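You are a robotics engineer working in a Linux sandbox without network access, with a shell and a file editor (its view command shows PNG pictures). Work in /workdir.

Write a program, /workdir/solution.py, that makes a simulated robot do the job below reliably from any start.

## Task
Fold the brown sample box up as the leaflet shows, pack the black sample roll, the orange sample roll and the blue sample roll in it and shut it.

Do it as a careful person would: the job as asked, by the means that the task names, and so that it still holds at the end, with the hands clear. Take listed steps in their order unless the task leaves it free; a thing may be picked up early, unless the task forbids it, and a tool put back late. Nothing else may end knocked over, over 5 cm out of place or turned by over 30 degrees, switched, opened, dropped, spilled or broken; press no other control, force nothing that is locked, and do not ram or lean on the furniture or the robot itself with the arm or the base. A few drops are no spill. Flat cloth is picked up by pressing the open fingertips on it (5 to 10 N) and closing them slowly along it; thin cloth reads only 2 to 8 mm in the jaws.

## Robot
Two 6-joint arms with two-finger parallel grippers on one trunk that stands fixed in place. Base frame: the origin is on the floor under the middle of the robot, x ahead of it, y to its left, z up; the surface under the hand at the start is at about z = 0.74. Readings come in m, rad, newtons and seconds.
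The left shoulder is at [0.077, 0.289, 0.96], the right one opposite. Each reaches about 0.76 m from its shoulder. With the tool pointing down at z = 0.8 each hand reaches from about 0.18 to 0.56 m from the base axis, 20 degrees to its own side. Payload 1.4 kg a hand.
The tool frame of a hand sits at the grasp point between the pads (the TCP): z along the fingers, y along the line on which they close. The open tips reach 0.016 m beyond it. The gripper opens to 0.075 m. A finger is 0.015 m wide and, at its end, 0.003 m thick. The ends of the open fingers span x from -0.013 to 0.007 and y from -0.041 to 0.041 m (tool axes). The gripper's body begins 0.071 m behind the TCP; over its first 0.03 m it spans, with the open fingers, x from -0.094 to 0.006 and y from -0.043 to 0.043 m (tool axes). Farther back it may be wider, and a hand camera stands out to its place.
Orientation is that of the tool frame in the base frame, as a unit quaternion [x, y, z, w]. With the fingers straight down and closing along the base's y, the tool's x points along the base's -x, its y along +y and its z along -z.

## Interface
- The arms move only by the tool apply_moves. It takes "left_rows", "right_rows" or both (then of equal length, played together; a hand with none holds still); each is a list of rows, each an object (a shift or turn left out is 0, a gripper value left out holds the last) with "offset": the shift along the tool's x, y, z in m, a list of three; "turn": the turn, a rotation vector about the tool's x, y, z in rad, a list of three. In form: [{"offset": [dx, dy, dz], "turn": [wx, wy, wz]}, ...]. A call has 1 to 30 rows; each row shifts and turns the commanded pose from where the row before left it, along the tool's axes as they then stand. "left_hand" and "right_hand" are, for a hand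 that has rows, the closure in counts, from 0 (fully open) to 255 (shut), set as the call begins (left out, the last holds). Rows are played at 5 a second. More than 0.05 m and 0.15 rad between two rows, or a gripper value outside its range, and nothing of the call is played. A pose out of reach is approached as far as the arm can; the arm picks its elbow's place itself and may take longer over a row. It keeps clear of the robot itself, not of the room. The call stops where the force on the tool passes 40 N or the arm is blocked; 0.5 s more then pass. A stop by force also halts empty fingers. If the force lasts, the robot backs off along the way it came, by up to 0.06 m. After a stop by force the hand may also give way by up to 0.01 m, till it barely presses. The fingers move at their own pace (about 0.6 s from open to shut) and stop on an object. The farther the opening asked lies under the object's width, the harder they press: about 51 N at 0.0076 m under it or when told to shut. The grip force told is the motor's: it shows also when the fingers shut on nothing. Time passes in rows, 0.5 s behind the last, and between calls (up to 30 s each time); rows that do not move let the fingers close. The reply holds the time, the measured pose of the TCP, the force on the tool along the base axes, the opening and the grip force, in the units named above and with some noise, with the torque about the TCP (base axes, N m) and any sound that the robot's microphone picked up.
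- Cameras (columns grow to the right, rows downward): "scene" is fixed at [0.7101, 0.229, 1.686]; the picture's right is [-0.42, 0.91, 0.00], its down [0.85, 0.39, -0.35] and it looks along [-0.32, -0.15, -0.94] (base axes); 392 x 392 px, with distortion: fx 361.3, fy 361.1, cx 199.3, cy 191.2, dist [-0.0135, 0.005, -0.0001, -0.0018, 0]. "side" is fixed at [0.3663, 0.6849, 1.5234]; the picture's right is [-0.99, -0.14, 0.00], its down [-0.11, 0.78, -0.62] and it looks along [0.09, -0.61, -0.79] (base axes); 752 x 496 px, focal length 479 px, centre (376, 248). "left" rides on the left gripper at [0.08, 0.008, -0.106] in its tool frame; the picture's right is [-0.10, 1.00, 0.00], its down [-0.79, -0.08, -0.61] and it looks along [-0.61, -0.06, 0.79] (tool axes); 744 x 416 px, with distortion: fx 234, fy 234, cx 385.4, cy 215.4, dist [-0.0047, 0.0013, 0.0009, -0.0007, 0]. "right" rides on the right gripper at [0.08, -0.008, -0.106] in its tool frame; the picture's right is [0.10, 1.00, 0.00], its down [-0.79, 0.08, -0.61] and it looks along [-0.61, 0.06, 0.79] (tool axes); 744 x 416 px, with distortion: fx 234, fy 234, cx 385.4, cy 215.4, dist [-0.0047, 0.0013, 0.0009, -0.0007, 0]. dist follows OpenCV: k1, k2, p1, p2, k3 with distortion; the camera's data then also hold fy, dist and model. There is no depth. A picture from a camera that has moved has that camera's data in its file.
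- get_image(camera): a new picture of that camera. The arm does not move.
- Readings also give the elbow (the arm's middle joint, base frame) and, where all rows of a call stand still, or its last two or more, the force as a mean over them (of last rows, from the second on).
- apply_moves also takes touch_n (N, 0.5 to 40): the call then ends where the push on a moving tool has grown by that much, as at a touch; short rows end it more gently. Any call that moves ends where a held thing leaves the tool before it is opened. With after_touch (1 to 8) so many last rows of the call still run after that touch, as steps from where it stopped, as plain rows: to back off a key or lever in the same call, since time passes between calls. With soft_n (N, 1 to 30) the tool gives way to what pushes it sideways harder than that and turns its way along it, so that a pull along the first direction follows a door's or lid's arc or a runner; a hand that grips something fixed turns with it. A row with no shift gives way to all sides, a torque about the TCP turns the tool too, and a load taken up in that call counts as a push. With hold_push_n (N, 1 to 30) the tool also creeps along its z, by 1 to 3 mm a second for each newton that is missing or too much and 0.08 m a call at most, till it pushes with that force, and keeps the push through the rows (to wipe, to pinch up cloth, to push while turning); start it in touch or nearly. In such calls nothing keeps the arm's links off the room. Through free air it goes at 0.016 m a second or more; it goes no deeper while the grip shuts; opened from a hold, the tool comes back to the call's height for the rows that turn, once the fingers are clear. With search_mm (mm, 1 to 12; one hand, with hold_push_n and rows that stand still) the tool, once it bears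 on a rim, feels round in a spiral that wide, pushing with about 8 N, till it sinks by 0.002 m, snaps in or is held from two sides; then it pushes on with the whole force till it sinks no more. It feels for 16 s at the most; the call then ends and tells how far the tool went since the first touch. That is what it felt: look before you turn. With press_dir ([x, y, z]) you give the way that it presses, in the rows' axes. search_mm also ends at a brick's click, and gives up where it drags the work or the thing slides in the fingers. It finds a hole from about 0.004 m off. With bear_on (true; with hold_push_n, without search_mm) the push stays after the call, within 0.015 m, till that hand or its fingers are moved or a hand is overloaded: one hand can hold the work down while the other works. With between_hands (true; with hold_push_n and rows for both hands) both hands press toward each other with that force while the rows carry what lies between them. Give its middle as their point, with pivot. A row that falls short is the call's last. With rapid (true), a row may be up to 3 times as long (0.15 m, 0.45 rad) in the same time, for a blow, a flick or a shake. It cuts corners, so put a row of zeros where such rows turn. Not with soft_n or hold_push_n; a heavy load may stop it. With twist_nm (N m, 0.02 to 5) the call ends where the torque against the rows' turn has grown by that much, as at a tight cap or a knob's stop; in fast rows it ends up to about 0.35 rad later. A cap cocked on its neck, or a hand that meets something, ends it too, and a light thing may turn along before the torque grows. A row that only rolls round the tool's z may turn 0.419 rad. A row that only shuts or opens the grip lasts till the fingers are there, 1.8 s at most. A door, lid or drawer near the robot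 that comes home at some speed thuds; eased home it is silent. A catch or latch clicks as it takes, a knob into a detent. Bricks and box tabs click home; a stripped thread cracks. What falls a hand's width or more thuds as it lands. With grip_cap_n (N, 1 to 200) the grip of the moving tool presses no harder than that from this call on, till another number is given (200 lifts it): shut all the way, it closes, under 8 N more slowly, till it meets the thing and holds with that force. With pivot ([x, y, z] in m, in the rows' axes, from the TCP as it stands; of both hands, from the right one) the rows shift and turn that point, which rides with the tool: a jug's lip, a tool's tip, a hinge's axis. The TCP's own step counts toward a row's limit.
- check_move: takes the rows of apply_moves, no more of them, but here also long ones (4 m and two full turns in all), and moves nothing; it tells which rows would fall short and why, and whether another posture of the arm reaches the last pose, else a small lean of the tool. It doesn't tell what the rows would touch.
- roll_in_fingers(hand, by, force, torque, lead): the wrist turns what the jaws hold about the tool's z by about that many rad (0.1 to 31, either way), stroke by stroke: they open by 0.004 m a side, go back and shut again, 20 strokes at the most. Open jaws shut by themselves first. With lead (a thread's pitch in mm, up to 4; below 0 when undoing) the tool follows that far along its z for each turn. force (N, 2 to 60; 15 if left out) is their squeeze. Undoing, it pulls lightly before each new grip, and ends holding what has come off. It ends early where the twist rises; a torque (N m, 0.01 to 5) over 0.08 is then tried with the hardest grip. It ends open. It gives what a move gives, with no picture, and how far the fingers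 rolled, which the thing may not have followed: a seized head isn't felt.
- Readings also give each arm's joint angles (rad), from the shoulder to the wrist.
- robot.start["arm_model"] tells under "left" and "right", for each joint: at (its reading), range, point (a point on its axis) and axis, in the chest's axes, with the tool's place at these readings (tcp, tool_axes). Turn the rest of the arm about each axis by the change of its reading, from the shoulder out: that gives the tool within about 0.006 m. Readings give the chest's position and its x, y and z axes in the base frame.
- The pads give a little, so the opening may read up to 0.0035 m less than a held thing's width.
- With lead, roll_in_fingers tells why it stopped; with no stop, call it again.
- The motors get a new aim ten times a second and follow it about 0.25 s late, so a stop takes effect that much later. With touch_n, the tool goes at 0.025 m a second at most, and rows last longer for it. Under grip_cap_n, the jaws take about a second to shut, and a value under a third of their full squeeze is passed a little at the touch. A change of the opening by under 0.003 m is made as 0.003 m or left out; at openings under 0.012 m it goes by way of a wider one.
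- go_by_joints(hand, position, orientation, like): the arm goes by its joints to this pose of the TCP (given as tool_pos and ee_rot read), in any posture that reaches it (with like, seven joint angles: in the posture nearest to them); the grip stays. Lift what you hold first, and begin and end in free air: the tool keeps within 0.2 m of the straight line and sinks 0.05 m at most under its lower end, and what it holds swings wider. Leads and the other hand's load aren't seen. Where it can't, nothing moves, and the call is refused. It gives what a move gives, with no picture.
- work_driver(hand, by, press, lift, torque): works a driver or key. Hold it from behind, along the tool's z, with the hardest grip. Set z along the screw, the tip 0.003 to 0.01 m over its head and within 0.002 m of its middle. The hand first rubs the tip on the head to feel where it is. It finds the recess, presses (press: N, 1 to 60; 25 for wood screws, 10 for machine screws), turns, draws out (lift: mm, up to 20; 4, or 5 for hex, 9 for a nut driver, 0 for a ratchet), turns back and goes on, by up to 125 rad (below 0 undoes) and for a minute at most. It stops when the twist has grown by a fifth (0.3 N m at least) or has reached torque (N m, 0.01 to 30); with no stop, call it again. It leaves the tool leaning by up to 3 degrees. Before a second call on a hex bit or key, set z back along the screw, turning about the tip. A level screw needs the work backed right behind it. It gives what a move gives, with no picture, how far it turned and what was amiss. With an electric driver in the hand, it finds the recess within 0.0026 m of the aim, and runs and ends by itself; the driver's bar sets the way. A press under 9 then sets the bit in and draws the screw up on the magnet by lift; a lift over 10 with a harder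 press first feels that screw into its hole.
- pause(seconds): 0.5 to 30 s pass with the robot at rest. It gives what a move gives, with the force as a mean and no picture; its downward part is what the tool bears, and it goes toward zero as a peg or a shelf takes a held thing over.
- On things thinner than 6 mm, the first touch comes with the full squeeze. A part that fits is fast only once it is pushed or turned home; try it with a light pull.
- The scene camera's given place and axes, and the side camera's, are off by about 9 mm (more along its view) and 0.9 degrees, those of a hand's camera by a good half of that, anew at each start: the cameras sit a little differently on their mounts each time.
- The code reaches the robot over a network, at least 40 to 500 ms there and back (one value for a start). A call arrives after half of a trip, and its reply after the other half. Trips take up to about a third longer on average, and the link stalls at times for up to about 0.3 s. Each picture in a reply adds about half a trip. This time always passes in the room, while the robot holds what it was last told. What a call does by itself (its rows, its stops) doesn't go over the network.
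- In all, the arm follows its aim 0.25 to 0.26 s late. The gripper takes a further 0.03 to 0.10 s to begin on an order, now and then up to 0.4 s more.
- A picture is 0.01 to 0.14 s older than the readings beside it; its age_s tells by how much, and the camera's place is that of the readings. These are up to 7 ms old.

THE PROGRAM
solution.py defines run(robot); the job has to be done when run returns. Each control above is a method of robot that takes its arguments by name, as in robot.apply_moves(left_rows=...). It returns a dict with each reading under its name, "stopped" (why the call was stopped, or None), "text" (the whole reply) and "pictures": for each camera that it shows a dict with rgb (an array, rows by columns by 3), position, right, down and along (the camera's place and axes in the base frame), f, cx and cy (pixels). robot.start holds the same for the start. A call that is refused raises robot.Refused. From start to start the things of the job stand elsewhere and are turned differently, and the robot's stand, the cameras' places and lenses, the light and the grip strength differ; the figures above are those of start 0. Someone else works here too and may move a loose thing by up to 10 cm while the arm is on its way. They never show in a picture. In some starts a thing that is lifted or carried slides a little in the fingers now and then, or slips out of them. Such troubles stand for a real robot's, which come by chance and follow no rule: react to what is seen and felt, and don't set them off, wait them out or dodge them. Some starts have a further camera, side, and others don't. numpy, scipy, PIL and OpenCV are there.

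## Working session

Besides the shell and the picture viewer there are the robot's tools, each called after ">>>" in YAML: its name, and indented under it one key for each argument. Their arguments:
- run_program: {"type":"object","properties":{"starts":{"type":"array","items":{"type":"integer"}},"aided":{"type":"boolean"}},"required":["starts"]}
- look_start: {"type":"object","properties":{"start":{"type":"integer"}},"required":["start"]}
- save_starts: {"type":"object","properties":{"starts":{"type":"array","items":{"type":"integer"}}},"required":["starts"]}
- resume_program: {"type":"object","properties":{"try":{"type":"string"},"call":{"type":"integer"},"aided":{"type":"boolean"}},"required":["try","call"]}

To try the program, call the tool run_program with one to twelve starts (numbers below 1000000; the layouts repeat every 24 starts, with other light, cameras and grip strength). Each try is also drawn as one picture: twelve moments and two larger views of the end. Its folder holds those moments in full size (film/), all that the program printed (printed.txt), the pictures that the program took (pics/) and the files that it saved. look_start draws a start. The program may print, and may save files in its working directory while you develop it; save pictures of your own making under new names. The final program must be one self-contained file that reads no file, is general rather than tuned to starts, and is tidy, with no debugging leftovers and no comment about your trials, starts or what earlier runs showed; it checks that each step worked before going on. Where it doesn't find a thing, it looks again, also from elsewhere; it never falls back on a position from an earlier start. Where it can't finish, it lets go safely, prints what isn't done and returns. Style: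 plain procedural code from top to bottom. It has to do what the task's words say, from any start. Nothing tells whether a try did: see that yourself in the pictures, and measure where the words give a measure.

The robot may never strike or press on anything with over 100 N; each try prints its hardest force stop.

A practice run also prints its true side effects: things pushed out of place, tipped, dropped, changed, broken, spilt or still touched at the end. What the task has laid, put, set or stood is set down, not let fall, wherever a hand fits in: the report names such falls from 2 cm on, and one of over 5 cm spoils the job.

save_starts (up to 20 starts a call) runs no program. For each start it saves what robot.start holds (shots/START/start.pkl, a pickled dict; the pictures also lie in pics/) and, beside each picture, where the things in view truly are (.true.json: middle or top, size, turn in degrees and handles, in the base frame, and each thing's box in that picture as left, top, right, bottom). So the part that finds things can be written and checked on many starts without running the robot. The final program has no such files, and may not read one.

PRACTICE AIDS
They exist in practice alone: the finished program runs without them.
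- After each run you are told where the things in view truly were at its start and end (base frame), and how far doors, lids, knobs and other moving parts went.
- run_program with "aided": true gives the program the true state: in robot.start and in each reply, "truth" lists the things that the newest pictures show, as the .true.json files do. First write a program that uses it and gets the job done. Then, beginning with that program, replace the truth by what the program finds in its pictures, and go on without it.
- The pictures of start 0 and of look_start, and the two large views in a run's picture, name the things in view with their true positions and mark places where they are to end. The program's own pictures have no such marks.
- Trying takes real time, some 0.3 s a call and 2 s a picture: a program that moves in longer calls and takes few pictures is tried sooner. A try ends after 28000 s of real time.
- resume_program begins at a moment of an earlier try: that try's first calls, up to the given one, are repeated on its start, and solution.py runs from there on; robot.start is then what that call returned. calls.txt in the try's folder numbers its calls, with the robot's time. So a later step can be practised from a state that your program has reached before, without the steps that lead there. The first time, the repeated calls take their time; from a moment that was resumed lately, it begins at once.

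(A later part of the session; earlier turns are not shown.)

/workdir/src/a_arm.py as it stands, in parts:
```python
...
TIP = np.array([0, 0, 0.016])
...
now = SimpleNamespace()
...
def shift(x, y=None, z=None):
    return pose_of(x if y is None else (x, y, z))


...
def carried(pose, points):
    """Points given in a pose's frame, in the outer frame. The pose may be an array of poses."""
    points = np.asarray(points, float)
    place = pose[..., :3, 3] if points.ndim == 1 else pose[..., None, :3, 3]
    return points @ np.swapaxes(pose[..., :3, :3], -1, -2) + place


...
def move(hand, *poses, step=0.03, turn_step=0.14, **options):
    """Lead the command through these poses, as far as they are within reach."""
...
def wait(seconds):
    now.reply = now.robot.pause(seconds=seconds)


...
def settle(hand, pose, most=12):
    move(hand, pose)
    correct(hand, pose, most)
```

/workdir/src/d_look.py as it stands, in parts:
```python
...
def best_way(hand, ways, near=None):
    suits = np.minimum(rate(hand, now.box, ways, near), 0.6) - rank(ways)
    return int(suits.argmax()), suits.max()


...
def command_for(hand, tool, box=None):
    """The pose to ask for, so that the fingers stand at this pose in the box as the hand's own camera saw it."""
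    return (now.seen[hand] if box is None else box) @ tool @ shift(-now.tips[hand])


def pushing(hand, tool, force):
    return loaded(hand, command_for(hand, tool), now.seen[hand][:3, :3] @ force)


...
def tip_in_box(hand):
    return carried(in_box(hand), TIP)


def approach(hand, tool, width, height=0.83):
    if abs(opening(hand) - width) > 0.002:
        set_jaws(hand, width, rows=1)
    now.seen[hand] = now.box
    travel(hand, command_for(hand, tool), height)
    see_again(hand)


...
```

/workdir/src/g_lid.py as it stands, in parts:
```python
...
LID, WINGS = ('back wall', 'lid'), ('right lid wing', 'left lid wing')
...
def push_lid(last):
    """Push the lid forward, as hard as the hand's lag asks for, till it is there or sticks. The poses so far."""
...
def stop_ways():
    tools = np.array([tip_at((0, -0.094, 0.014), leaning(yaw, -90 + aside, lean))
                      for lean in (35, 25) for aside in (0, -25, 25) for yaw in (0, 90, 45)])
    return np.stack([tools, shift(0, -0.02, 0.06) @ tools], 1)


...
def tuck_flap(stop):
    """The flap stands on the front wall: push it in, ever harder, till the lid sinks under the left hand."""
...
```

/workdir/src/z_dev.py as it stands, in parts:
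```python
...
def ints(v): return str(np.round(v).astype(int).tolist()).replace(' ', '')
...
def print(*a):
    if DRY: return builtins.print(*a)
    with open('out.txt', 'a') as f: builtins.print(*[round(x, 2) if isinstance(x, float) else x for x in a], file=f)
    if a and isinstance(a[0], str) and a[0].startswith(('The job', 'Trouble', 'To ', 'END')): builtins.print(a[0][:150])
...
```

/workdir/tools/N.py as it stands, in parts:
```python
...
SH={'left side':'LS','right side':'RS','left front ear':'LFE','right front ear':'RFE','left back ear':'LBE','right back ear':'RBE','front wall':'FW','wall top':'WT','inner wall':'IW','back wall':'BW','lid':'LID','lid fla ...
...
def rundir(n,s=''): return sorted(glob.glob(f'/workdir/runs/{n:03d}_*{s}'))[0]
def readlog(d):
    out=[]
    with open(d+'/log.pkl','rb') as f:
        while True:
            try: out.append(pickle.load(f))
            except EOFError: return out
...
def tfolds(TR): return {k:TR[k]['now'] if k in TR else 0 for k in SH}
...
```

```bash
cd /workdir && F=FW,WT,IW,BW,LID,FL,LW,RW; python3 tools/lg.py 66:3 675 720 left $F | cut -c1-170; python3 tools/lg.py 66:3 675 720 right FW | cut -c1-120 | awk 'NR%2==0' | head -16; tail -8 runs/066_start3/out.txt | cut -c1-200
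```

```text
675 look: seen-true [2,-9,10] [-1,-1,-1] tips [2,-8,0] q0.84
676 s [-1,229,130] [-1,11,-45] r [5,229,130] c [0,224,129] w0 F [3,2,0] B [382,28,4] FW89 WT76 IW102 BW40 LID18 FL87 LW87 RW87 
677 s [-5,156,147] [0,9,-44] r [-1,156,149] c [-1,152,153] w0 F [1,1,-1] B [382,28,4] FW89 WT76 IW102 BW50 LID21 FL87 LW87 RW87 
678 s [-5,128,153] [0,9,-39] r [-2,128,155] c [-1,123,161] w0 F [3,1,0] B [382,28,4] FW89 WT76 IW102 BW58 LID24 FL87 LW87 RW87 
679 s [-5,97,154] [-1,10,-34] r [-3,106,158] c [-1,92,164] w0 F [-1,0,1] B [383,20,4] FW89 WT76 IW102 BW63 LID27 FL87 LW87 RW87 
680 s [-4,67,152] [-1,11,-28] r [-2,79,157] c [-1,62,161] w0 F [-3,2,-1] B [383,17,4] FW89 WT76 IW102 BW71 LID30 FL87 LW87 RW87 
681 s [-2,42,143] [-1,11,-24] r [-1,54,149] c [0,37,153] w0 F [-2,1,0] B [383,17,4] FW89 WT76 IW102 BW79 LID33 FL87 LW87 RW87 
682 s [-2,18,131] [0,11,-20] r [-1,31,138] c [0,14,140] w0 F [-2,2,-1] B [383,17,4] FW89 WT76 IW102 BW85 LID36 FL87 LW87 RW87 
683 s [-3,1,113] [0,11,-19] r [-1,13,120] c [0,-5,122] w0 F [-1,2,1] B [383,17,4] FW89 WT76 IW102 BW91 LID43 FL87 LW87 RW87 
684 s [-3,-18,85] [0,10,-20] r [-1,-7,93] c [0,-23,95] w0 F [-2,2,2] B [383,17,4] FW89 WT76 IW102 BW91 LID61 FL87 LW87 RW87 
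685 s [-3,-29,56] [-1,10,-20] r [-1,-18,65] c [0,-34,64] w0 F [-1,2,3] B [383,17,4] FW89 WT76 IW102 BW91 LID78 FL87 LW87 RW87 
686 s [-3,-29,55] [-1,10,-20] r [-1,-18,63] c [0,-36,44] w0 F [-4,6,14] B [383,17,4] FW89 WT76 IW102 BW91 LID78 FL87 LW87 RW87 
687 s [-4,-28,54] [-1,10,-20] r [-1,-17,62] c [-4,-30,37] w0 F [-3,4,16] B [383,17,4] FW89 WT76 IW102 BW91 LID78 FL87 LW87 RW87 
688 s [-4,-28,54] [0,10,-20] r [-2,-18,62] c [-9,-24,29] w0 F [-6,9,16] B [383,17,4] FW89 WT76 IW102 BW91 LID78 FL87 LW87 RW87 
689 s [-4,-28,54] [0,10,-20] r [-2,-17,62] c [-14,-18,22] w0 F [-1,5,18] B [383,17,4] FW89 WT76 IW102 BW91 LID78 FL87 LW87 RW87 
690 s [-4,-28,54] [0,10,-20] r [-2,-17,62] c [-14,-18,22] w0 F [-2,5,18] B [383,17,4] FW89 WT76 IW102 BW91 LID78 FL87 LW87 RW87 
691 s [-4,-28,54] [0,10,-20] r [-2,-17,62] c [-14,-18,22] w0 F [-3,5,17] B [383,17,4] FW89 WT76 IW102 BW91 LID78 FL87 LW87 RW87 
692 s [-4,-28,54] [0,10,-20] r [-2,-17,62] c [-14,-18,22] w0 F [-3,5,17] B [383,17,4] FW89 WT76 IW102 BW91 LID78 FL87 LW87 RW87 
693 s [-4,-28,54] [0,10,-20] r [-2,-17,62] c [-14,-18,22] w0 F [-2,5,17] B [383,17,4] FW89 WT76 IW102 BW91 LID78 FL87 LW87 RW87 
694 s [-4,-28,54] [0,10,-20] r [-2,-17,62] c [-14,-18,22] w0 F [-2,5,19] B [383,17,4] FW89 WT77 IW102 BW91 LID78 FL87 LW87 RW87 
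695 s [-4,-28,54] [0,9,-20] r [-2,-17,62] c [-14,-18,22] w0 F [-3,5,18] B [383,17,4] FW89 WT77 IW102 BW91 LID78 FL87 LW87 RW87 
696 s [-4,-28,54] [0,9,-20] r [-1,-17,62] c [-14,-18,22] w0 F [-3,5,18] B [383,17,3] FW90 WT77 IW102 BW91 LID78 FL87 LW87 RW87 
697 s [-4,-28,54] [0,9,-20] r [-1,-17,62] c [-14,-18,22] w0 F [-3,5,18] B [383,17,3] FW90 WT77 IW102 BW91 LID78 FL87 LW87 RW87 
698 s [-4,-28,54] [0,9,-20] r [-1,-17,62] c [-14,-18,22] w0 F [-3,5,19] B [383,17,3] FW91 WT77 IW102 BW91 LID78 FL89 LW87 RW87 
699 s [-4,-28,54] [0,9,-20] r [-1,-17,62] c [-14,-18,22] w0 F [-3,5,18] B [383,17,3] FW91 WT77 IW102 BW91 LID78 FL90 LW87 RW87 
700 s [-4,-28,54] [0,9,-20] r [-1,-17,62] c [-14,-18,22] w0 F [-3,5,18] B [383,17,3] FW91 WT77 IW102 BW91 LID78 FL91 LW87 RW87 
701 s [-6,-19,31] [1,9,-18] r [-1,-22,39] c [-14,-18,22] w0 F [2,1,9] B [380,30,4] FW89 WT77 IW101 BW90 LID92 FL92 LW87 RW87 
702 s [-6,-19,31] [1,9,-18] r [-1,-22,39] c [-14,-18,22] w0 F [2,2,11] B [380,30,4] FW89 WT77 IW101 BW90 LID92 FL92 LW87 RW87 
703 s [-6,-19,30] [1,9,-18] r [-2,-22,38] c [-19,-10,13] w0 F [0,2,12] B [380,30,4] FW89 WT77 IW101 BW90 LID92 FL92 LW87 RW87 
704 s [-6,-19,30] [0,9,-18] r [-1,-22,39] c [-19,-10,13] w0 F [0,2,11] B [380,30,4] FW89 WT77 IW101 BW91 LID92 FL90 LW87 RW87 
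705 s [-4,93,196] [0,10,-25] r [-1,93,201] c [0,93,206] w0 F [0,-1,-2] B [380,30,4] FW89 WT77 IW101 BW54 LID57 FL87 LW87 RW87 
706 s [-4,92,195] [0,10,-25] r [-1,93,200] c [0,93,206] w0 F [0,1,0] B [380,30,4] FW89 WT77 IW101 BW54 LID57 FL87 LW87 RW87 
707 s [-4,92,196] [0,10,-25] r [-1,93,201] c [0,93,206] w0 F [1,0,-1] B [380,30,4] FW89 WT77 IW101 BW54 LID57 FL87 LW87 RW87 
708 s [-4,92,196] [0,10,-25] r [0,93,201] c [0,93,206] w74 F [0,0,0] B [380,30,4] FW89 WT77 IW101 BW54 LID57 FL87 LW87 RW87 
709 s [-6,35,107] [0,-1,4] r [-1,34,116] c [-2,29,116] w74 F [-1,2,0] B [380,30,4] FW89 WT77 IW101 BW53 LID61 FL87 LW87 RW87 
710 look: seen-true [-6,-1,18] [-2,2,-1] tips [2,-8,0] q0.76
711 s [-82,344,190] [-3,2,5] r [-49,334,200] c [-83,343,184] w74 F [1,0,1] B [376,57,8] FW89 WT77 IW101 BW40 LID42 FL70 LW87 RW87 
677 s [0,-94,14] [0,0,35] r [1,-95,10] c [-3,-94,10] w0 F [0,-1,1] B [382,28,4] FW89 
679 s [0,-94,14] [0,0,35] r [1,-87,10] c [-3,-94,10] w0 F [0,0,0] B [383,20,4] FW89 
681 s [0,-94,14] [0,0,35] r [1,-84,10] c [-3,-94,10] w0 F [0,0,1] B [383,17,4] FW89 
683 s [0,-94,13] [0,0,35] r [1,-84,10] c [-3,-94,10] w0 F [0,0,0] B [383,17,4] FW89 
685 s [0,-94,13] [0,0,35] r [1,-84,10] c [-3,-94,10] w0 F [0,0,1] B [383,17,4] FW89 
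687 s [0,-94,13] [0,0,35] r [1,-84,10] c [-3,-94,10] w0 F [1,1,1] B [383,17,4] FW89 
689 s [0,-94,13] [0,0,35] r [1,-84,10] c [-3,-94,10] w0 F [0,-1,0] B [383,17,4] FW89 
691 s [-1,-96,48] [0,0,35] r [0,-85,45] c [0,-97,50] w0 F [4,0,-2] B [383,17,4] FW89 
693 s [-1,-98,49] [0,0,35] r [0,-87,46] c [0,-98,51] w0 F [1,1,0] B [383,17,4] FW89 
695 s [0,-86,53] [0,0,35] r [1,-75,49] c [1,-77,56] w0 F [-2,-2,1] B [383,17,4] FW89 
697 s [0,-85,54] [0,0,35] r [2,-74,50] c [2,-61,66] w0 F [-1,-6,1] B [383,17,3] FW90 
699 s [1,-83,55] [0,0,36] r [2,-72,50] c [3,-45,77] w0 F [0,-9,-1] B [383,17,3] FW91 
701 s [-1,-31,85] [6,3,46] r [0,-33,77] c [2,-30,88] w0 F [6,1,-2] B [380,30,4] FW89 
703 s [1,-96,52] [0,0,35] r [4,-98,49] c [0,-98,51] w0 F [0,0,0] B [380,30,4] FW89 
705 s [1,-96,52] [0,0,35] r [4,-98,49] c [0,-98,51] w0 F [0,0,0] B [380,30,4] FW89 
707 s [-131,-409,187] [-5,0,3] r [-125,-400,196] c [-135,-411,185] w0 F [0,0,0] B [380,30,4] FW89 
667 t1285  overlook WT76/85 IW102/94 RW87/93 box[382,28,4] e[11,-1,1] tip[-64,4,210] w75.0 F[4,5,2]
667 t1285 == 14 pack the blue roll a0 cpu105: LS90 RS90?/92 LFE90 RFE90? LBE90 RBE89? FW89 WT76/85 IW102/94 BW38 LID18 FL87/89 LW87 RW87/93 box[382,28,4] e[11,-1,1]
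690 t1312  push_lid WT76/85 IW102/94 BW91/39 LID78/18 box[383,17,4] e[-3,6,-1] tip[-4,-28,54] w0.0 F[-2,5,18]
702 t1324  tuck_flap WT77/85 IW101/94 BW90/39 LID92/18 FL92/89 box[380,30,4] e[0,-7,-1] tip[-6,-19,31] w0.0 F[2,2,11]
705 t1349  leave_lid WT77/85 IW101/94 BW54/39 LID57/18 FL87/89 box[380,30,4] e[0,-7,-1]
710 t1357  overlook WT77/85 IW101/94 BW53/86 LID61/90 box[380,30,4] e[-3,2,-1] tip[-1,24,98] w74.5 F[-1,2,0]
710 t1357 == 15 shut the lid a0 cpu107: LS90 RS90/92 LFE90? RFE90? LBE88/92 RBE88 FW89? WT77/85 IW101/94 BW53/86 LID61/90 FL87 LW87 RW87/92 box[380,30,4] e[-3,2,-1]
END step 15 t1362 LS90 RS90/92 LFE90 RFE90? LBE88/92 RBE88 FW89? WT77/85 IW101?/94 BW40/86 LID42/90 FL70/89 LW87 RW87/92
```

```bash
cd /workdir && F=FW,WT,IW,BW,LID,FL,LW,RW,LS,RS; python3 tools/lg.py 62 640 720 left $F | cut -c1-190 | awk '{$2="";$3="";$4="";print}'; ls runs/062*/ runs/066_start3
```

```text
652    r [-11,-23,67] c [-4,-16,26] w0 F [-1,3,12] B [454,17,9] LS88 RS89 FW89 WT81 IW98 BW91 LID78 FL85 LW89 RW86
653    r [-11,-23,67] c [-4,-16,26] w0 F [-1,3,10] B [454,17,9] LS88 RS89 FW89 WT81 IW98 BW91 LID78 FL85 LW89 RW86
654    r [-11,-22,67] c [-4,-15,26] w0 F [-2,3,12] B [454,16,9] LS88 RS89 FW89 WT81 IW98 BW91 LID78 FL85 LW89 RW86
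655    r [-11,-22,67] c [-4,-15,26] w0 F [-2,4,11] B [454,16,9] LS88 RS89 FW89 WT81 IW98 BW91 LID78 FL85 LW89 RW86
657    r [-11,-23,67] c [-4,-15,26] w0 F [-3,3,11] B [454,16,9] LS88 RS89 FW89 WT81 IW98 BW91 LID78 FL85 LW89 RW86
658    r [-11,-23,67] c [-4,-15,26] w0 F [-1,3,12] B [454,16,9] LS88 RS89 FW89 WT81 IW98 BW91 LID78 FL85 LW89 RW86
659    r [-11,-23,67] c [-4,-15,26] w0 F [-2,4,11] B [454,16,9] LS88 RS89 FW89 WT81 IW98 BW91 LID78 FL85 LW89 RW86
660    r [-11,-23,67] c [-4,-15,26] w0 F [-2,3,12] B [454,16,9] LS88 RS89 FW89 WT81 IW98 BW91 LID78 FL85 LW89 RW86
661    r [-11,-23,67] c [-4,-15,26] w0 F [-1,3,12] B [454,16,9] LS88 RS89 FW89 WT81 IW98 BW91 LID78 FL85 LW89 RW86
662    r [-11,-22,67] c [-4,-15,26] w0 F [-2,2,10] B [454,16,9] LS88 RS89 FW89 WT81 IW98 BW91 LID78 FL85 LW89 RW86
663    r [-11,-22,67] c [-4,-15,26] w0 F [-2,4,12] B [454,16,9] LS88 RS89 FW89 WT81 IW98 BW91 LID78 FL86 LW89 RW86
664    r [-11,-22,67] c [-4,-15,26] w0 F [-1,4,13] B [454,16,9] LS88 RS89 FW91 WT81 IW98 BW91 LID78 FL88 LW89 RW86
665    r [-11,-23,67] c [-4,-16,26] w0 F [-2,4,11] B [454,17,9] LS88 RS89 FW91 WT82 IW97 BW90 LID79 FL90 LW89 RW86
666    r [-11,-32,50] c [-3,-29,26] w0 F [1,0,4] B [450,30,10] LS89 RS89 FW89 WT82 IW97 BW89 LID90 FL90 LW89 RW87
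667    r [-11,-32,47] c [-3,-29,26] w0 F [-1,2,3] B [450,30,10] LS89 RS89 FW89 WT82 IW97 BW89 LID91 FL89 LW89 RW87
668    r [-11,-34,45] c [-1,-32,27] w0 F [2,-1,6] B [450,31,10] LS89 RS89 FW89 WT82 IW97 BW90 LID92 FL88 LW89 RW87
669    r [-12,-33,42] c [-13,-15,5] w0 F [-3,3,10] B [450,31,10] LS89 RS89 FW89 WT82 IW97 BW90 LID92 FL88 LW89 RW87
670    r [-12,-32,41] c [-29,7,-18] w0 F [3,-2,15] B [450,31,10] LS89 RS89 FW89 WT82 IW97 BW90 LID92 FL88 LW89 RW87
671    r [-15,-30,38] c [-52,38,-45] w0 F [0,1,22] B [450,31,10] LS89 RS89 FW89 WT82 IW97 BW90 LID93 FL88 LW89 RW87
673    r [-16,-30,37] c [-52,38,-45] w0 F [0,0,22] B [450,31,10] LS89 RS89 FW89 WT82 IW97 BW90 LID93 FL87 LW89 RW87
674    r [-3,-43,58] c [11,-49,54] w0 F [-2,1,-1] B [449,31,10] LS89 RS89 FW89 WT82 IW97 BW90 LID93 FL87 LW89 RW87
675    r [-4,-43,73] c [11,-46,74] w0 F [0,0,-1] B [449,31,10] LS89 RS89 FW89 WT82 IW97 BW90 LID93 FL87 LW89 RW87
676    r [-4,-39,92] c [10,-41,93] w0 F [4,-3,-1] B [449,31,10] LS89 RS89 FW89 WT82 IW97 BW90 LID93 FL87 LW89 RW87
677    r [-3,-31,111] c [10,-32,111] w0 F [-3,2,0] B [449,31,10] LS89 RS89 FW89 WT82 IW97 BW90 LID93 FL87 LW89 RW87
678    r [-3,-20,126] c [10,-21,127] w0 F [1,-2,-2] B [449,31,10] LS89 RS89 FW89 WT82 IW97 BW90 LID93 FL87 LW89 RW87
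679    r [-3,-20,126] c [10,-21,127] w0 F [2,0,0] B [449,31,10] LS89 RS89 FW89 WT82 IW97 BW90 LID93 FL87 LW89 RW87
runs/062_start16/:
calls.txt
film
film.png
log.pkl
pics
printed.txt
solution.py
state_pressed.pkl
state_tucked.pkl

runs/066_start3:
calls.txt
film
film.png
log.pkl
looks.pkl
out.txt
pics
printed.txt
solution.py
state_1.pkl
state_10.pkl
state_11.pkl
state_12.pkl
state_13.pkl
state_14.pkl
state_15.pkl
state_2.pkl
state_3.pkl
state_4.pkl
state_5.pkl
state_6.pkl
state_7.pkl
state_8.pkl
state_9.pkl
```

```bash
cd /workdir && cat > /tmp/t.py <<'EOF'
exec(open('/workdir/tools/N.py').read())
for d,a,b in ((rundir(62),660,690),(rundir(66,'start3'),698,708)):
  for n,name,r,c,TR in readlog(d):
    if a<=n<=b and 'left_tool_pos' in r:
        ex = [l for l in r['text'].split('\n') if l and not l.startswith(('left_', 'right_', 'chest', 't:', 'stopped')) and 'allow a turn' not in l and 'stops so far' not in l]
        print(n,round(r['t'],1),' '.join(f'{SH[k]}{v:.1f}' for k,v in tfolds(TR).items() if SH[k] in 'FW WT IW BW LID FL LW RW LS RS LBE RBE'.split()),ex)
  print({k:v for k,v in TR.items() if k in ('','lid','lid flap')})
EOF
python3 /tmp/t.py | cut -c1-900; tail -30 runs/062*/printed.txt | cut -c1-250; ls start0 start0/pics | head -30; ls v | head -50
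```

```text
660 1226.8 LS88.5 RS88.8 LBE83.8 RBE84.2 FW89.2 WT81.1 IW97.6 BW90.7 LID78.2 FL85.1 LW88.8 RW86.4 []
661 1227.8 LS88.5 RS88.8 LBE83.8 RBE84.2 FW89.3 WT81.2 IW97.6 BW90.7 LID78.2 FL85.2 LW88.8 RW86.4 []
662 1228.8 LS88.5 RS88.8 LBE83.8 RBE84.2 FW89.3 WT81.2 IW97.6 BW90.7 LID78.2 FL85.4 LW88.8 RW86.4 []
663 1229.9 LS88.5 RS88.8 LBE83.8 RBE84.2 FW89.4 WT81.2 IW97.6 BW90.6 LID78.2 FL85.7 LW88.8 RW86.4 []
664 1231.0 LS88.5 RS88.8 LBE83.8 RBE84.2 FW90.7 WT81.2 IW97.6 BW90.6 LID78.2 FL87.6 LW88.8 RW86.4 []
665 1232.0 LS88.5 RS88.8 LBE83.8 RBE84.2 FW90.7 WT81.5 IW97.3 BW90.1 LID78.7 FL90.5 LW88.8 RW86.4 []
666 1233.0 LS88.6 RS88.8 LBE83.8 RBE84.2 FW89.3 WT81.5 IW97.3 BW89.3 LID90.1 FL89.8 LW88.8 RW86.8 []
667 1234.3 LS88.9 RS88.9 LBE83.8 RBE84.2 FW89.3 WT81.5 IW97.3 BW89.4 LID91.2 FL88.9 LW88.8 RW86.8 []
668 1235.1 LS89.2 RS89.2 LBE83.8 RBE84.2 FW89.3 WT81.5 IW97.3 BW90.1 LID92.3 FL88.1 LW88.8 RW87.0 []
669 1236.3 LS89.2 RS89.2 LBE83.8 RBE84.2 FW89.3 WT81.5 IW97.3 BW90.0 LID92.3 FL88.1 LW88.8 RW87.0 []
670 1237.6 LS89.2 RS89.2 LBE83.8 RBE84.2 FW89.3 WT81.5 IW97.3 BW89.9 LID92.5 FL87.9 LW88.8 RW87.0 []
671 1239.2 LS89.2 RS89.2 LBE83.8 RBE84.2 FW89.3 WT81.5 IW97.3 BW89.6 LID92.8 FL87.5 LW88.8 RW87.0 []
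673 1260.1 LS89.2 RS89.2 LBE83.8 RBE84.2 FW89.3 WT81.5 IW97.3 BW89.5 LID92.8 FL87.4 LW88.8 RW87.0 []
674 1263.1 LS89.2 RS89.2 LBE83.8 RBE84.2 FW89.3 WT81.5 IW97.3 BW89.5 LID92.8 FL87.3 LW88.8 RW87.0 []
675 1264.2 LS89.2 RS89.2 LBE83.8 RBE84.2 FW89.3 WT81.5 IW97.3 BW89.5 LID92.8 FL87.3 LW88.8 RW87.0 []
676 1265.2 LS89.2 RS89.2 LBE83.8 RBE84.2 FW89.3 WT81.5 IW97.3 BW89.5 LID92.8 FL87.3 LW88.8 RW87.0 []
677 1266.3 LS89.2 RS89.2 LBE83.8 RBE84.2 FW89.3 WT81.5 IW97.3 BW89.5 LID92.8 FL87.3 LW88.8 RW87.0 []
678 1267.3 LS89.2 RS89.2 LBE83.8 RBE84.2 FW89.3 WT81.5 IW97.3 BW89.5 LID92.8 FL87.3 LW88.8 RW87.0 []
679 1278.0 LS89.2 RS89.2 LBE83.8 RBE84.2 FW89.3 WT81.5 IW97.3 BW89.5 LID92.8 FL87.3 LW88.8 RW87.0 []
{'': {'name': 'brown sample box', 'centre': [0.449, 0.031, 0.741], 'size': [0.163, 0.173, 0.003], 'yaw': 10.0, 'tilt': 0, 'foot_top_z': [0.74, 0.743]}, 'lid': {'name': 'brown sample box lid', 'centre': [0.448, 0.036, 0.776], 'moves': 'turns', 'axis': [0.98, 0.18, 0.0], 'pivot': [0.434, 0.116, 0.779], 'now': 92.8, 'shut_open': [90.0, 0.0]}, 'lid flap': {'name': 'brown sample box lid flap', 'centre': [0.463, -0.044, 0.758], 'handles': [[0.463, -0.044, 0.751]], 'moves': 'turns', 'axis': [0.98, 0.18, 0.0], 'pivot': [0.463, -0.044, 0.773], 'now': 87.3, 'shut_open': [90.0, 0.0]}}
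698 1319.4 LS89.8 RS89.8 LBE90.0 RBE88.7 FW90.7 WT76.9 IW101.7 BW90.7 LID78.0 FL89.3 LW87.0 RW87.4 []
699 1320.4 LS89.8 RS89.8 LBE90.0 RBE88.7 FW90.7 WT76.9 IW101.7 BW90.7 LID78.0 FL89.6 LW87.0 RW87.4 []
700 1321.4 LS89.8 RS89.8 LBE90.0 RBE88.7 FW90.7 WT77.0 IW101.7 BW90.7 LID78.1 FL90.9 LW87.0 RW87.4 []
701 1322.5 LS89.8 RS89.8 LBE90.0 RBE88.7 FW89.4 WT77.4 IW101.3 BW90.5 LID91.6 FL92.3 LW87.1 RW87.4 []
702 1323.7 LS89.8 RS89.8 LBE90.0 RBE88.7 FW89.4 WT77.4 IW101.3 BW90.5 LID91.7 FL92.1 LW87.1 RW87.4 []
703 1325.1 LS89.8 RS89.8 LBE90.0 RBE88.7 FW89.4 WT77.4 IW101.3 BW90.5 LID91.7 FL91.9 LW87.1 RW87.4 []
704 1345.7 LS89.8 RS89.7 LBE90.0 RBE88.7 FW89.4 WT77.4 IW101.3 BW90.6 LID91.7 FL89.6 LW87.1 RW87.4 []
705 1349.1 LS89.8 RS89.7 LBE90.0 RBE88.7 FW89.4 WT77.4 IW101.3 BW54.2 LID57.0 FL87.0 LW86.9 RW87.4 []
706 1349.9 LS89.8 RS89.7 LBE90.0 RBE88.7 FW89.4 WT77.4 IW101.3 BW54.2 LID57.0 FL87.0 LW86.9 RW87.4 []
707 1353.5 LS89.8 RS89.7 LBE88.2 RBE88.2 FW89.4 WT77.4 IW101.3 BW53.8 LID57.0 FL87.0 LW86.9 RW87.4 []
708 1354.7 LS89.8 RS89.7 LBE88.2 RBE88.2 FW89.4 WT77.4 IW101.3 BW53.8 LID57.0 FL87.0 LW86.9 RW87.4 []
{'': {'name': 'brown sample box', 'centre': [0.376, 0.057, 0.741], 'size': [0.163, 0.173, 0.003], 'yaw': 8.0, 'tilt': 0, 'foot_top_z': [0.74, 0.743]}, 'lid': {'name': 'brown sample box lid', 'centre': [0.358, 0.183, 0.847], 'moves': 'turns', 'axis': [0.99, 0.15, 0.0], 'pivot': [0.359, 0.172, 0.766], 'now': 42.5, 'shut_open': [90.0, 0.0]}, 'lid flap': {'name': 'brown sample box lid flap', 'centre': [0.358, 0.181, 0.934], 'handles': [[0.359, 0.174, 0.937]], 'moves': 'turns', 'axis': [0.99, 0.15, 0.0], 'pivot': [0.356, 0.194, 0.927], 'now': 70.2, 'shut_open': [90.0, 0.0]}}
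652 go BW91 LID78 FL85 box 0.454 0.017 9 tip[-21,-26,60] w0.0 F[-1,3,12]
652 go BW91 LID78 FL85 box 0.454 0.017 9 tip[2,-89,11] w0.0 F[-1,-1,0]
659 ready BW91 LID78 FL85 box 0.454 0.016 9 tip[0,-95,49] w0.0 F[4,-1,0]
660   tuck 0 BW91 LID78 FL85 box 0.454 0.016 9 tip[-1,-84,50] w0.0 F[-6,1,1]
660    BW91 LID78 FL85 box 0.454 0.016 9 tip[-21,-26,60] w0.0 F[-2,3,12]
661   tuck 2 BW91 LID78 FL85 box 0.454 0.016 9 tip[-2,-80,50] w0.0 F[-6,-1,1]
661    BW91 LID78 FL85 box 0.454 0.016 9 tip[-21,-26,60] w0.0 F[-1,3,12]
662   tuck 4 BW91 LID78 FL85 box 0.454 0.016 9 tip[-2,-79,51] w0.0 F[4,-2,0]
662    BW91 LID78 FL85 box 0.454 0.016 9 tip[-20,-26,60] w0.0 F[-2,2,10]
663   tuck 6 BW91 LID78 FL86 box 0.454 0.016 9 tip[-1,-77,53] w0.0 F[3,-4,0]
663    BW91 LID78 FL86 box 0.454 0.016 9 tip[-20,-26,60] w0.0 F[-2,4,12]
664   tuck 8 BW91 LID78 FL88 box 0.454 0.016 9 tip[-1,-75,53] w0.0 F[-2,-6,1]
664    BW91 LID78 FL88 box 0.454 0.016 9 tip[-20,-26,60] w0.0 F[-1,4,13]
665   tuck 10 BW90 LID79 FL90 box 0.454 0.017 9 tip[-1,-73,54] w0.0 F[1,-6,2]
665    BW90 LID79 FL90 box 0.454 0.017 9 tip[-20,-25,60] w0.0 F[-2,4,11]
666   tuck 12 BW89 LID90 FL90 box 0.450 0.030 10 tip[-9,-36,69] w0.0 F[-5,-1,1]
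666    BW89 LID90 FL90 box 0.450 0.030 10 tip[-22,-21,43] w0.0 F[1,0,4]
667 MARK tucked BW89 LID91 FL89 box 0.450 0.030 10
668   press 5 BW90 LID92 FL88 box 0.450 0.031 10 tip[-22,-21,38] w0.0 F[2,-1,6]
669   press 10 BW90 LID92 FL88 box 0.450 0.031 10 tip[-23,-20,35] w0.0 F[-3,3,10]
670   press 16 BW90 LID92 FL88 box 0.450 0.031 10 tip[-23,-19,34] w0.0 F[3,-2,15]
671   press 24 BW90 LID93 FL88 box 0.450 0.031 10 tip[-27,-17,31] w0.0 F[0,1,22]
672 MARK pressed BW90 LID93 FL87 box 0.450 0.031 10
674   ease BW90 LID93 FL87 box 0.449 0.031 10 tip[-15,-31,50] w0.0 F[-2,1,-1]
675   ease BW90 LID93 FL87 box 0.449 0.031 10 tip[-15,-30,66] w0.0 F[0,0,-1]
676   ease BW90 LID93 FL87 box 0.449 0.031 10 tip[-15,-28,85] w0.0 F[4,-3,-1]
677   ease BW90 LID93 FL87 box 0.449 0.031 10 tip[-13,-20,104] w0.0 F[-3,2,0]
678   ease BW90 LID93 FL87 box 0.449 0.031 10 tip[-13,-9,119] w0.0 F[1,-2,-2]
680 end BW90 LID93 FL87 box 0.449 0.031 10
start0:
pics

start0/pics:
000_left.json
000_left.png
000_right.json
000_right.png
000_scene.json
000_scene.png
000_side.json
000_side.png
a.png
b.png
m1.png
m2.png
scenes0.png
scenes1.png
```

```bash
cd /workdir
cat > exp/j1.py <<'EOF'

def fine(tag):
    T = tfolds(); print(now.robot.n, tag, ' '.join(f'{SH[k]}{T[k]:.1f}' for k in ('back wall', 'lid', 'lid flap', 'left lid wing', 'right lid wing', 'left side', 'front wall')), 'tip', ints(tip_in_box('left') * 1000), 'F', ints(now.box[:3, :3].T @ now.reply['left_contact_force']))
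def shut_lid():
    stop, above = stop_ways()[best_way('right', stop_ways())[0]]
    approach('right', above, 0)
    settle('right', command_for('right', stop), 4)
    tools = push_lid(180)
    tuck_flap(stop)
    fine('tucked')
    down = shift(0, 0, 0.036 - carried(tools[-1], TIP)[2]) @ tools[-1]
    for push, t in ((3, 0.5), (10, 0.5), (16, 0.5), (22, 0.5), (28, 0.5), (28, 25)):
        move('left', pushing('left', down, -push * Z), step=0.008); fine(f'press {push}')
        wait(t); fine(' waited')
        move('left', command_for('left', down), step=0.008); fine('  eased')
        move('left', command_for('left', shift(0.012 * Z) @ down), step=0.004); fine('  up')
    for z in (0.02, 0.03, 0.05):
        move('left', command_for('left', shift(z * Z) @ down), step=0.004); fine('  up')
    wait(5); fine('end')
    raise Enough
EOF
./mk j1 66:3 14
```

```text
resume 066_start3 667
```

>>> resume_program:
  try: "066_start3"
  call: 667
  aided: true

```text
start 3: the program ran to its end; ended at 1406 s after 62 calls; force stops 2, the hardest at 52 N; side effects: none; picture: runs/067_start3/film.png
truly, at the start (base frame, m): brown sample box middle [0.458, 0.199, 0.741], turned 0.0 degrees; black sample roll middle [0.396, -0.215, 0.752], turned 131.0 degrees; brown sample box inside top [0.458, 0.201, 0.743], turned 0.0 degrees; orange sample roll middle [0.485, -0.204, 0.752], turned -138.0 degrees; blue sample roll middle [0.638, -0.142, 0.752], turned -141.0 degrees; brown sample box left side middle [0.357, 0.2, 0.741], turned to 0.0 degrees (shut 90.0, open 0.0); brown sample box left front ear middle [0.357, 0.093, 0.741], turned to 0.0 degrees (shut 90.0, open 0.0); brown sample box left back ear middle [0.358, 0.305, 0.741], turned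 to 0.0 degrees (shut 90.0, open 0.0); brown sample box front wall middle [0.458, 0.093, 0.741], turned to -0.0 degrees (shut 90.0, open 0.0); brown sample box back wall middle [0.459, 0.305, 0.741], turned to -0.0 degrees (shut 90.0, open 0.0); brown sample box wall top middle [0.457, 0.071, 0.741], turned to 0.0 degrees (shut 90.0, open 0.0); brown sample box inner wall middle [0.457, 0.049, 0.741], turned to 0.0 degrees (shut 90.0, open 0.0); brown sample box right side middle [0.559, 0.199, 0.741], turned to 0.0 degrees (shut 90.0, open 0.0); brown sample box left lid wing middle [0.368, 0.409, 0.741], turned to 0.0 degrees (shut 90.0, open 0.0); brown sample box right front ear middle [0.558, 0.092, 0.741], turned to 0.0 degrees (shut 90.0, open 0.0); brown sample box right back ear middle [0.559, 0.304, 0.741], turned to 0.0 degrees (shut 90.0, open 0.0)
truly, at the end (base frame, m): brown sample box middle [0.384, 0.027, 0.741], turned 4.0 degrees; black sample roll middle [0.364, 0.058, 0.755], turned 132.0 degrees; brown sample box inside top [0.384, 0.029, 0.743], turned 4.0 degrees; orange sample roll middle [0.401, -0.008, 0.755], turned -130.0 degrees; blue sample roll middle [0.345, -0.009, 0.755], turned 133.0 degrees; brown sample box wall top middle [0.389, -0.057, 0.78], turned to 77.2 degrees (shut 90.0, open 0.0); brown sample box lid flap middle [0.389, -0.048, 0.774], turned to 87.6 degrees (shut 90.0, open 0.0); brown sample box front wall middle [0.389, -0.06, 0.761], turned to 89.4 degrees (shut 90.0, open 0.0); brown sample box lid middle [0.384, 0.034, 0.784], turned to 90.4 degrees (shut 90.0, open 0.0); brown sample box inner wall middle [0.389, -0.053, 0.762], turned to 101.4 degrees (shut 90.0, open 0.0); brown sample box right front ear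 middle [0.447, -0.053, 0.76], turned to 89.5 degrees (shut 90.0, open 0.0); brown sample box left front ear middle [0.331, -0.06, 0.76], turned to 89.5 degrees (shut 90.0, open 0.0); brown sample box left lid wing middle [0.306, 0.026, 0.77], turned to 87.0 degrees (shut 90.0, open 0.0); brown sample box left side middle [0.303, 0.022, 0.761], turned to 89.8 degrees (shut 90.0, open 0.0); brown sample box right lid wing middle [0.461, 0.036, 0.77], turned to 87.4 degrees (shut 90.0, open 0.0); brown sample box right side middle [0.465, 0.032, 0.761], turned to 89.7 degrees (shut 90.0, open 0.0)
truly, parts that move: brown sample box left side turns from 90 (shut) to 0 (open) degrees: 0 at the start, 0 to 148.5 on the way, 89.8 at the end; brown sample box left front ear turns from 90 (shut) to 0 (open) degrees: 0 at the start, -29.8 to 145.1 on the way, 89.5 at the end; brown sample box left back ear turns from 90 (shut) to 0 (open) degrees: 0 at the start, -30.5 to 150.9 on the way, 90 at the end; brown sample box front wall turns from 90 (shut) to 0 (open) degrees: -0 at the start, -0.3 to 91.2 on the way, 89.4 at the end; brown sample box back wall turns from 90 (shut) to 0 (open) degrees: -0 at the start, -7.3 to 90.7 on the way, 90.7 at the end; brown sample box wall top turns from 90 (shut) to 0 (open) degrees: 0 at the start, 0 to 96 on the way, 77.2 at the end; brown sample box inner wall turns from 90 (shut) to 0 (open) degrees: 0 at the start, 0 to 110.9 on the way, 101.4 at the end; brown sample box right side turns from 90 (shut) to 0 (open) degrees: 0 at the start, 0 to 148.7 on the way, 89.7 at the end
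END step 15 t1406 LS90 RS90/92 LFE90 RFE90 LBE90?/92 RBE89? FW89 WT77/85 IW101/94 BW86/39 LID90/18 FL88 LW87 RW87/92
```

```bash
cd /workdir; cat $(ls -d runs/067*)/out.txt
```

```text
690 t1311  push_lid WT76/85 IW102/94 BW91/39 LID78/18 box[383,16,4] e[-3,7,-1] tip[-4,-28,54] w0.0 F[-2,4,18]
701 t1322  tuck_flap WT77/85 IW101/94 BW91/39 LID92/18 FL92/88 box[381,30,4] e[-1,-7,-1] tip[-5,-20,31] w0.0 F[0,1,9]
701 tucked BW90.6 LID91.6 FL92.3 LW87.1 RW87.4 LS89.8 FW89.4 tip [-5,-20,31] F [0,1,9]
702 press 3 BW90.6 LID91.6 FL92.2 LW87.1 RW87.4 LS89.8 FW89.4 tip [-5,-21,32] F [1,0,9]
703  waited BW90.6 LID91.6 FL92.1 LW87.1 RW87.4 LS89.8 FW89.4 tip [-5,-21,32] F [-1,1,10]
704   eased BW90.7 LID91.7 FL89.0 LW87.1 RW87.4 LS89.8 FW89.4 tip [0,-28,33] F [2,0,5]
705   up BW90.7 LID91.7 FL88.8 LW87.1 RW87.4 LS89.8 FW89.4 tip [0,-28,33] F [1,0,0]
706 press 10 BW90.7 LID91.7 FL88.9 LW87.1 RW87.4 LS89.8 FW89.4 tip [1,-25,30] F [-1,2,15]
707  waited BW90.7 LID91.7 FL88.9 LW87.1 RW87.4 LS89.8 FW89.4 tip [0,-25,30] F [-1,0,13]
708   eased BW90.7 LID91.7 FL88.9 LW87.1 RW87.4 LS89.8 FW89.4 tip [0,-27,33] F [1,0,5]
709   up BW90.7 LID91.7 FL88.8 LW87.1 RW87.4 LS89.8 FW89.4 tip [0,-27,34] F [0,0,0]
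710 press 16 BW90.7 LID91.9 FL88.6 LW87.1 RW87.4 LS89.8 FW89.4 tip [-1,-24,29] F [-1,1,20]
711  waited BW90.7 LID91.9 FL88.6 LW87.1 RW87.4 LS89.8 FW89.4 tip [-2,-24,29] F [0,0,20]
712   eased BW90.7 LID91.7 FL88.9 LW87.1 RW87.4 LS89.8 FW89.4 tip [0,-27,32] F [2,0,5]
713   up BW90.7 LID91.7 FL88.8 LW87.1 RW87.4 LS89.8 FW89.4 tip [-1,-27,34] F [0,0,-1]
714 press 22 BW90.7 LID92.3 FL88.1 LW87.1 RW87.4 LS89.8 FW89.4 tip [-4,-19,26] F [-2,1,25]
715  waited BW90.7 LID92.3 FL88.1 LW87.1 RW87.4 LS89.8 FW89.4 tip [-4,-19,26] F [-3,1,25]
716   eased BW90.7 LID91.7 FL88.9 LW87.1 RW87.4 LS89.8 FW89.4 tip [-1,-26,32] F [-3,4,4]
717   up BW90.7 LID91.7 FL88.8 LW87.1 RW87.4 LS89.8 FW89.4 tip [-2,-26,34] F [1,0,0]
718 press 28 BW87.7 LID94.9 FL84.9 LW87.1 RW87.4 LS89.8 FW89.4 tip [-7,-15,21] F [-2,1,31]
719  waited BW87.7 LID95.0 FL84.9 LW87.1 RW87.4 LS89.8 FW89.4 tip [-8,-15,21] F [-2,1,30]
720   eased BW90.6 LID91.7 FL89.0 LW87.1 RW87.4 LS89.8 FW89.4 tip [-2,-27,32] F [-4,4,4]
721   up BW90.6 LID91.7 FL88.7 LW87.1 RW87.4 LS89.8 FW89.4 tip [-2,-27,34] F [-1,2,-1]
722 press 28 BW87.6 LID95.5 FL84.3 LW87.1 RW87.4 LS89.8 FW89.4 tip [-8,-16,21] F [0,0,30]
723  waited BW87.6 LID95.5 FL85.3 LW87.1 RW87.4 LS89.8 FW89.4 tip [-8,-16,21] F [-1,0,30]
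724   eased BW90.7 LID91.7 FL90.1 LW87.1 RW87.4 LS89.8 FW89.4 tip [-2,-27,32] F [-4,4,5]
725   up BW90.7 LID91.7 FL88.7 LW87.1 RW87.4 LS89.8 FW89.4 tip [-3,-27,34] F [-1,1,-1]
726   up BW87.7 LID91.5 FL87.7 LW87.0 RW87.4 LS89.8 FW89.4 tip [-4,-26,40] F [-1,1,-2]
727   up BW86.1 LID90.4 FL87.6 LW87.0 RW87.4 LS89.8 FW89.4 tip [-5,-25,48] F [0,0,-1]
728   up BW86.1 LID90.4 FL87.6 LW87.0 RW87.4 LS89.8 FW89.4 tip [-5,-27,69] F [4,-2,-3]
729 end BW86.1 LID90.4 FL87.6 LW87.0 RW87.4 LS89.8 FW89.4 tip [-5,-28,69] F [0,0,-1]
END step 15 t1406 LS90 RS90/92 LFE90 RFE90 LBE90?/92 RBE89? FW89 WT77/85 IW101/94 BW86/39 LID90/18 FL88 LW87 RW87/92
```

```bash
cd /workdir && cat > exp/j2.py <<'EOF'

def fine(tag):
    T = tfolds(); print(now.robot.n, tag, ' '.join(f'{SH[k]}{T[k]:.1f}' for k in ('back wall', 'lid', 'lid flap', 'left lid wing', 'right lid wing')), 'tip', ints(tip_in_box('left') * 1000), 'F', ints(now.box[:3, :3].T @ now.reply['left_contact_force']))
def shut_lid():
    stop, above = stop_ways()[best_way('right', stop_ways())[0]]
    approach('right', above, 0)
    settle('right', command_for('right', stop), 4)
    tools = push_lid(180)
    tuck_flap(stop)
    fine('tucked')
    down = shift(0, 0, 0.036 - carried(tools[-1], TIP)[2]) @ tools[-1]
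    for push, t in ((3, 0.5), (3, 30), (3, 90), (28, 0.5)):
        move('left', pushing('left', down, -push * Z), step=0.008)
        for _ in range(int(t // 30) or 1): wait(min(t, 30))
        fine(f'press {push} {t}')
        move('left', command_for('left', down), step=0.008)
        for z in (0.014, 0.02, 0.026, 0.032):
            move('left', command_for('left', shift(z * Z) @ down), step=0.004); fine('  up')
    move('left', command_for('left', shift(0.06 * Z) @ down), step=0.004); wait(5); fine('end')
    raise Enough
EOF
./mk j2 66:3 14
```

```text
resume 066_start3 667
```

>>> resume_program:
  try: "066_start3"
  call: 667
  aided: true

```text
start 3: the program ran to its end; ended at 1487 s after 64 calls; force stops 0; side effects: none; picture: runs/068_start3/film.png
truly, at the start (base frame, m): brown sample box middle [0.458, 0.199, 0.741], turned 0.0 degrees; black sample roll middle [0.396, -0.215, 0.752], turned 131.0 degrees; brown sample box inside top [0.458, 0.201, 0.743], turned 0.0 degrees; orange sample roll middle [0.485, -0.204, 0.752], turned -138.0 degrees; blue sample roll middle [0.638, -0.142, 0.752], turned -141.0 degrees; brown sample box left side middle [0.357, 0.2, 0.741], turned to 0.0 degrees (shut 90.0, open 0.0); brown sample box left front ear middle [0.357, 0.093, 0.741], turned to 0.0 degrees (shut 90.0, open 0.0); brown sample box left back ear middle [0.358, 0.305, 0.741], turned to 0.0 degrees (shut 90.0, open 0.0); brown sample box front wall middle [0.458, 0.093, 0.741], turned to -0.0 degrees (shut 90.0, open 0.0); brown sample box back wall middle [0.459, 0.305, 0.741], turned to -0.0 degrees (shut 90.0, open 0.0); brown sample box wall top middle [0.457, 0.071, 0.741], turned to 0.0 degrees (shut 90.0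, open 0.0); brown sample box inner wall middle [0.457, 0.049, 0.741], turned to 0.0 degrees (shut 90.0, open 0.0); brown sample box right side middle [0.559, 0.199, 0.741], turned to 0.0 degrees (shut 90.0, open 0.0); brown sample box left lid wing middle [0.368, 0.409, 0.741], turned to 0.0 degrees (shut 90.0, open 0.0); brown sample box right front ear middle [0.558, 0.092, 0.741], turned to 0.0 degrees (shut 90.0, open 0.0); brown sample box right back ear middle [0.559, 0.304, 0.741], turned to 0.0 degrees (shut 90.0, open 0.0)
truly, at the end (base frame, m): brown sample box middle [0.389, 0.02, 0.741], turned 4.0 degrees; black sample roll middle [0.369, 0.051, 0.755], turned 133.0 degrees; orange sample roll middle [0.407, -0.015, 0.755], turned -130.0 degrees; blue sample roll middle [0.351, -0.017, 0.755], turned 134.0 degrees; brown sample box wall top middle [0.395, -0.063, 0.78], turned to 77.2 degrees (shut 90.0, open 0.0); brown sample box lid flap middle [0.394, -0.055, 0.774], turned to 87.6 degrees (shut 90.0, open 0.0); brown sample box front wall middle [0.395, -0.066, 0.761], turned to 89.4 degrees (shut 90.0, open 0.0); brown sample box inner wall middle [0.395, -0.059, 0.762], turned to 101.4 degrees (shut 90.0, open 0.0); brown sample box lid middle [0.389, 0.028, 0.784], turned to 90.4 degrees (shut 90.0, open 0.0); brown sample box left lid wing middle [0.311, 0.019, 0.77], turned to 87.0 degrees (shut 90.0, open 0.0); brown sample box left side middle [0.308, 0.014, 0.761], turned to 89.7 degrees (shut 90.0, open 0.0); brown sample box right lid wing middle [0.466, 0.029, 0.77], turned to 87.2 degrees (shut 90.0, open 0.0); brown sample box right side middle [0.471, 0.026, 0.761], turned to 89.7 degrees (shut 90.0, open 0.0); brown sample box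 back wall middle [0.383, 0.108, 0.761], turned to 86.3 degrees (shut 90.0, open 0.0); brown sample box left back ear middle [0.324, 0.099, 0.76], turned to 89.2 degrees (shut 90.0, open 0.0)
truly, parts that move: brown sample box left side turns from 90 (shut) to 0 (open) degrees: 0 at the start, 0 to 89.8 on the way, 89.7 at the end; brown sample box left front ear turns from 90 (shut) to 0 (open) degrees: 0 at the start, 0 to 0 on the way, 0 at the end; brown sample box left back ear turns from 90 (shut) to 0 (open) degrees: 0 at the start, 0 to 90.1 on the way, 89.2 at the end; brown sample box front wall turns from 90 (shut) to 0 (open) degrees: -0 at the start, -0 to 90.7 on the way, 89.4 at the end; brown sample box back wall turns from 90 (shut) to 0 (open) degrees: -0 at the start, -0 to 90.7 on the way, 86.3 at the end; brown sample box wall top turns from 90 (shut) to 0 (open) degrees: 0 at the start, 0 to 77.2 on the way, 77.2 at the end; brown sample box inner wall turns from 90 (shut) to 0 (open) degrees: 0 at the start, 0 to 102.2 on the way, 101.4 at the end; brown sample box right side turns from 90 (shut) to 0 (open) degrees: 0 at the start, 0 to 89.8 on the way, 89.7 at the end
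END step 15 t1486 LS90 RS90/92 LFE90? RFE90? LBE89/92 RBE90? FW89 WT77/85 IW101/94 BW86/39 LID90/18 FL88 LW87 RW87/92
```

```bash
cd /workdir; cat $(ls -d runs/068*)/out.txt
```

```text
689 t1311  push_lid WT76/85 IW102/94 BW91/39 LID78/18 box[383,16,4] e[-3,7,-1] tip[-4,-28,54] w0.0 F[-5,8,18]
699 t1321  tuck_flap WT77/85 IW102/94 BW90/39 LID92/18 FL93/88 box[380,29,5] e[0,-6,-2] tip[-5,-21,31] w0.0 F[1,2,7]
699 tucked BW90.0 LID92.3 FL93.4 LW87.1 RW87.4 tip [-5,-21,31] F [1,2,7]
701 press 3 0.5 BW90.7 LID91.7 FL94.2 LW87.1 RW87.4 tip [-5,-22,32] F [-1,2,10]
703   up BW90.1 LID91.7 FL88.7 LW87.1 RW87.4 tip [-1,-25,34] F [0,0,0]
704   up BW88.5 LID91.1 FL88.6 LW87.1 RW87.4 tip [-2,-26,39] F [0,1,-3]
705   up BW86.9 LID89.6 FL88.5 LW87.0 RW87.4 tip [-3,-26,44] F [0,1,0]
706   up BW85.9 LID87.2 FL88.2 LW87.0 RW87.4 tip [-3,-26,51] F [-3,2,-1]
708 press 3 30 BW88.9 LID93.4 FL88.1 LW87.1 RW87.3 tip [-3,-26,31] F [-2,1,7]
710   up BW89.5 LID92.3 FL87.9 LW87.1 RW87.3 tip [-3,-28,34] F [-1,0,0]
711   up BW87.5 LID91.8 FL87.6 LW87.0 RW87.3 tip [-4,-27,39] F [0,1,-1]
712   up BW86.3 LID90.7 FL87.5 LW87.0 RW87.3 tip [-4,-27,44] F [1,-1,-1]
713   up BW86.3 LID90.7 FL87.5 LW87.0 RW87.3 tip [-5,-27,50] F [-1,1,-2]
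717 press 3 90 BW90.4 LID91.9 FL88.5 LW87.1 RW87.2 tip [-3,-27,31] F [-1,1,7]
719   up BW90.6 LID91.7 FL88.8 LW87.1 RW87.2 tip [-3,-28,33] F [1,1,-1]
720   up BW88.5 LID91.3 FL88.4 LW87.0 RW87.2 tip [-5,-26,38] F [0,1,-1]
721   up BW86.6 LID90.1 FL88.0 LW87.0 RW87.2 tip [-4,-26,44] F [1,0,-1]
722   up BW86.1 LID89.1 FL88.0 LW87.0 RW87.2 tip [-3,-27,50] F [-1,-1,0]
724 press 28 0.5 BW88.5 LID93.9 FL88.9 LW87.1 RW87.2 tip [-19,-4,22] F [-2,1,33]
726   up BW90.2 LID91.7 FL88.7 LW87.1 RW87.2 tip [-1,-28,34] F [2,0,-1]
727   up BW87.8 LID91.6 FL87.8 LW87.0 RW87.2 tip [-2,-27,39] F [0,0,-1]
728   up BW86.3 LID90.4 FL87.6 LW87.0 RW87.2 tip [-3,-26,44] F [-1,1,-1]
729   up BW86.3 LID90.4 FL87.6 LW87.0 RW87.2 tip [-3,-27,49] F [0,0,-1]
731 end BW86.3 LID90.4 FL87.6 LW87.0 RW87.2 tip [-4,-28,78] F [0,0,-1]
END step 15 t1486 LS90 RS90/92 LFE90? RFE90? LBE89/92 RBE90? FW89 WT77/85 IW101/94 BW86/39 LID90/18 FL88 LW87 RW87/92
```

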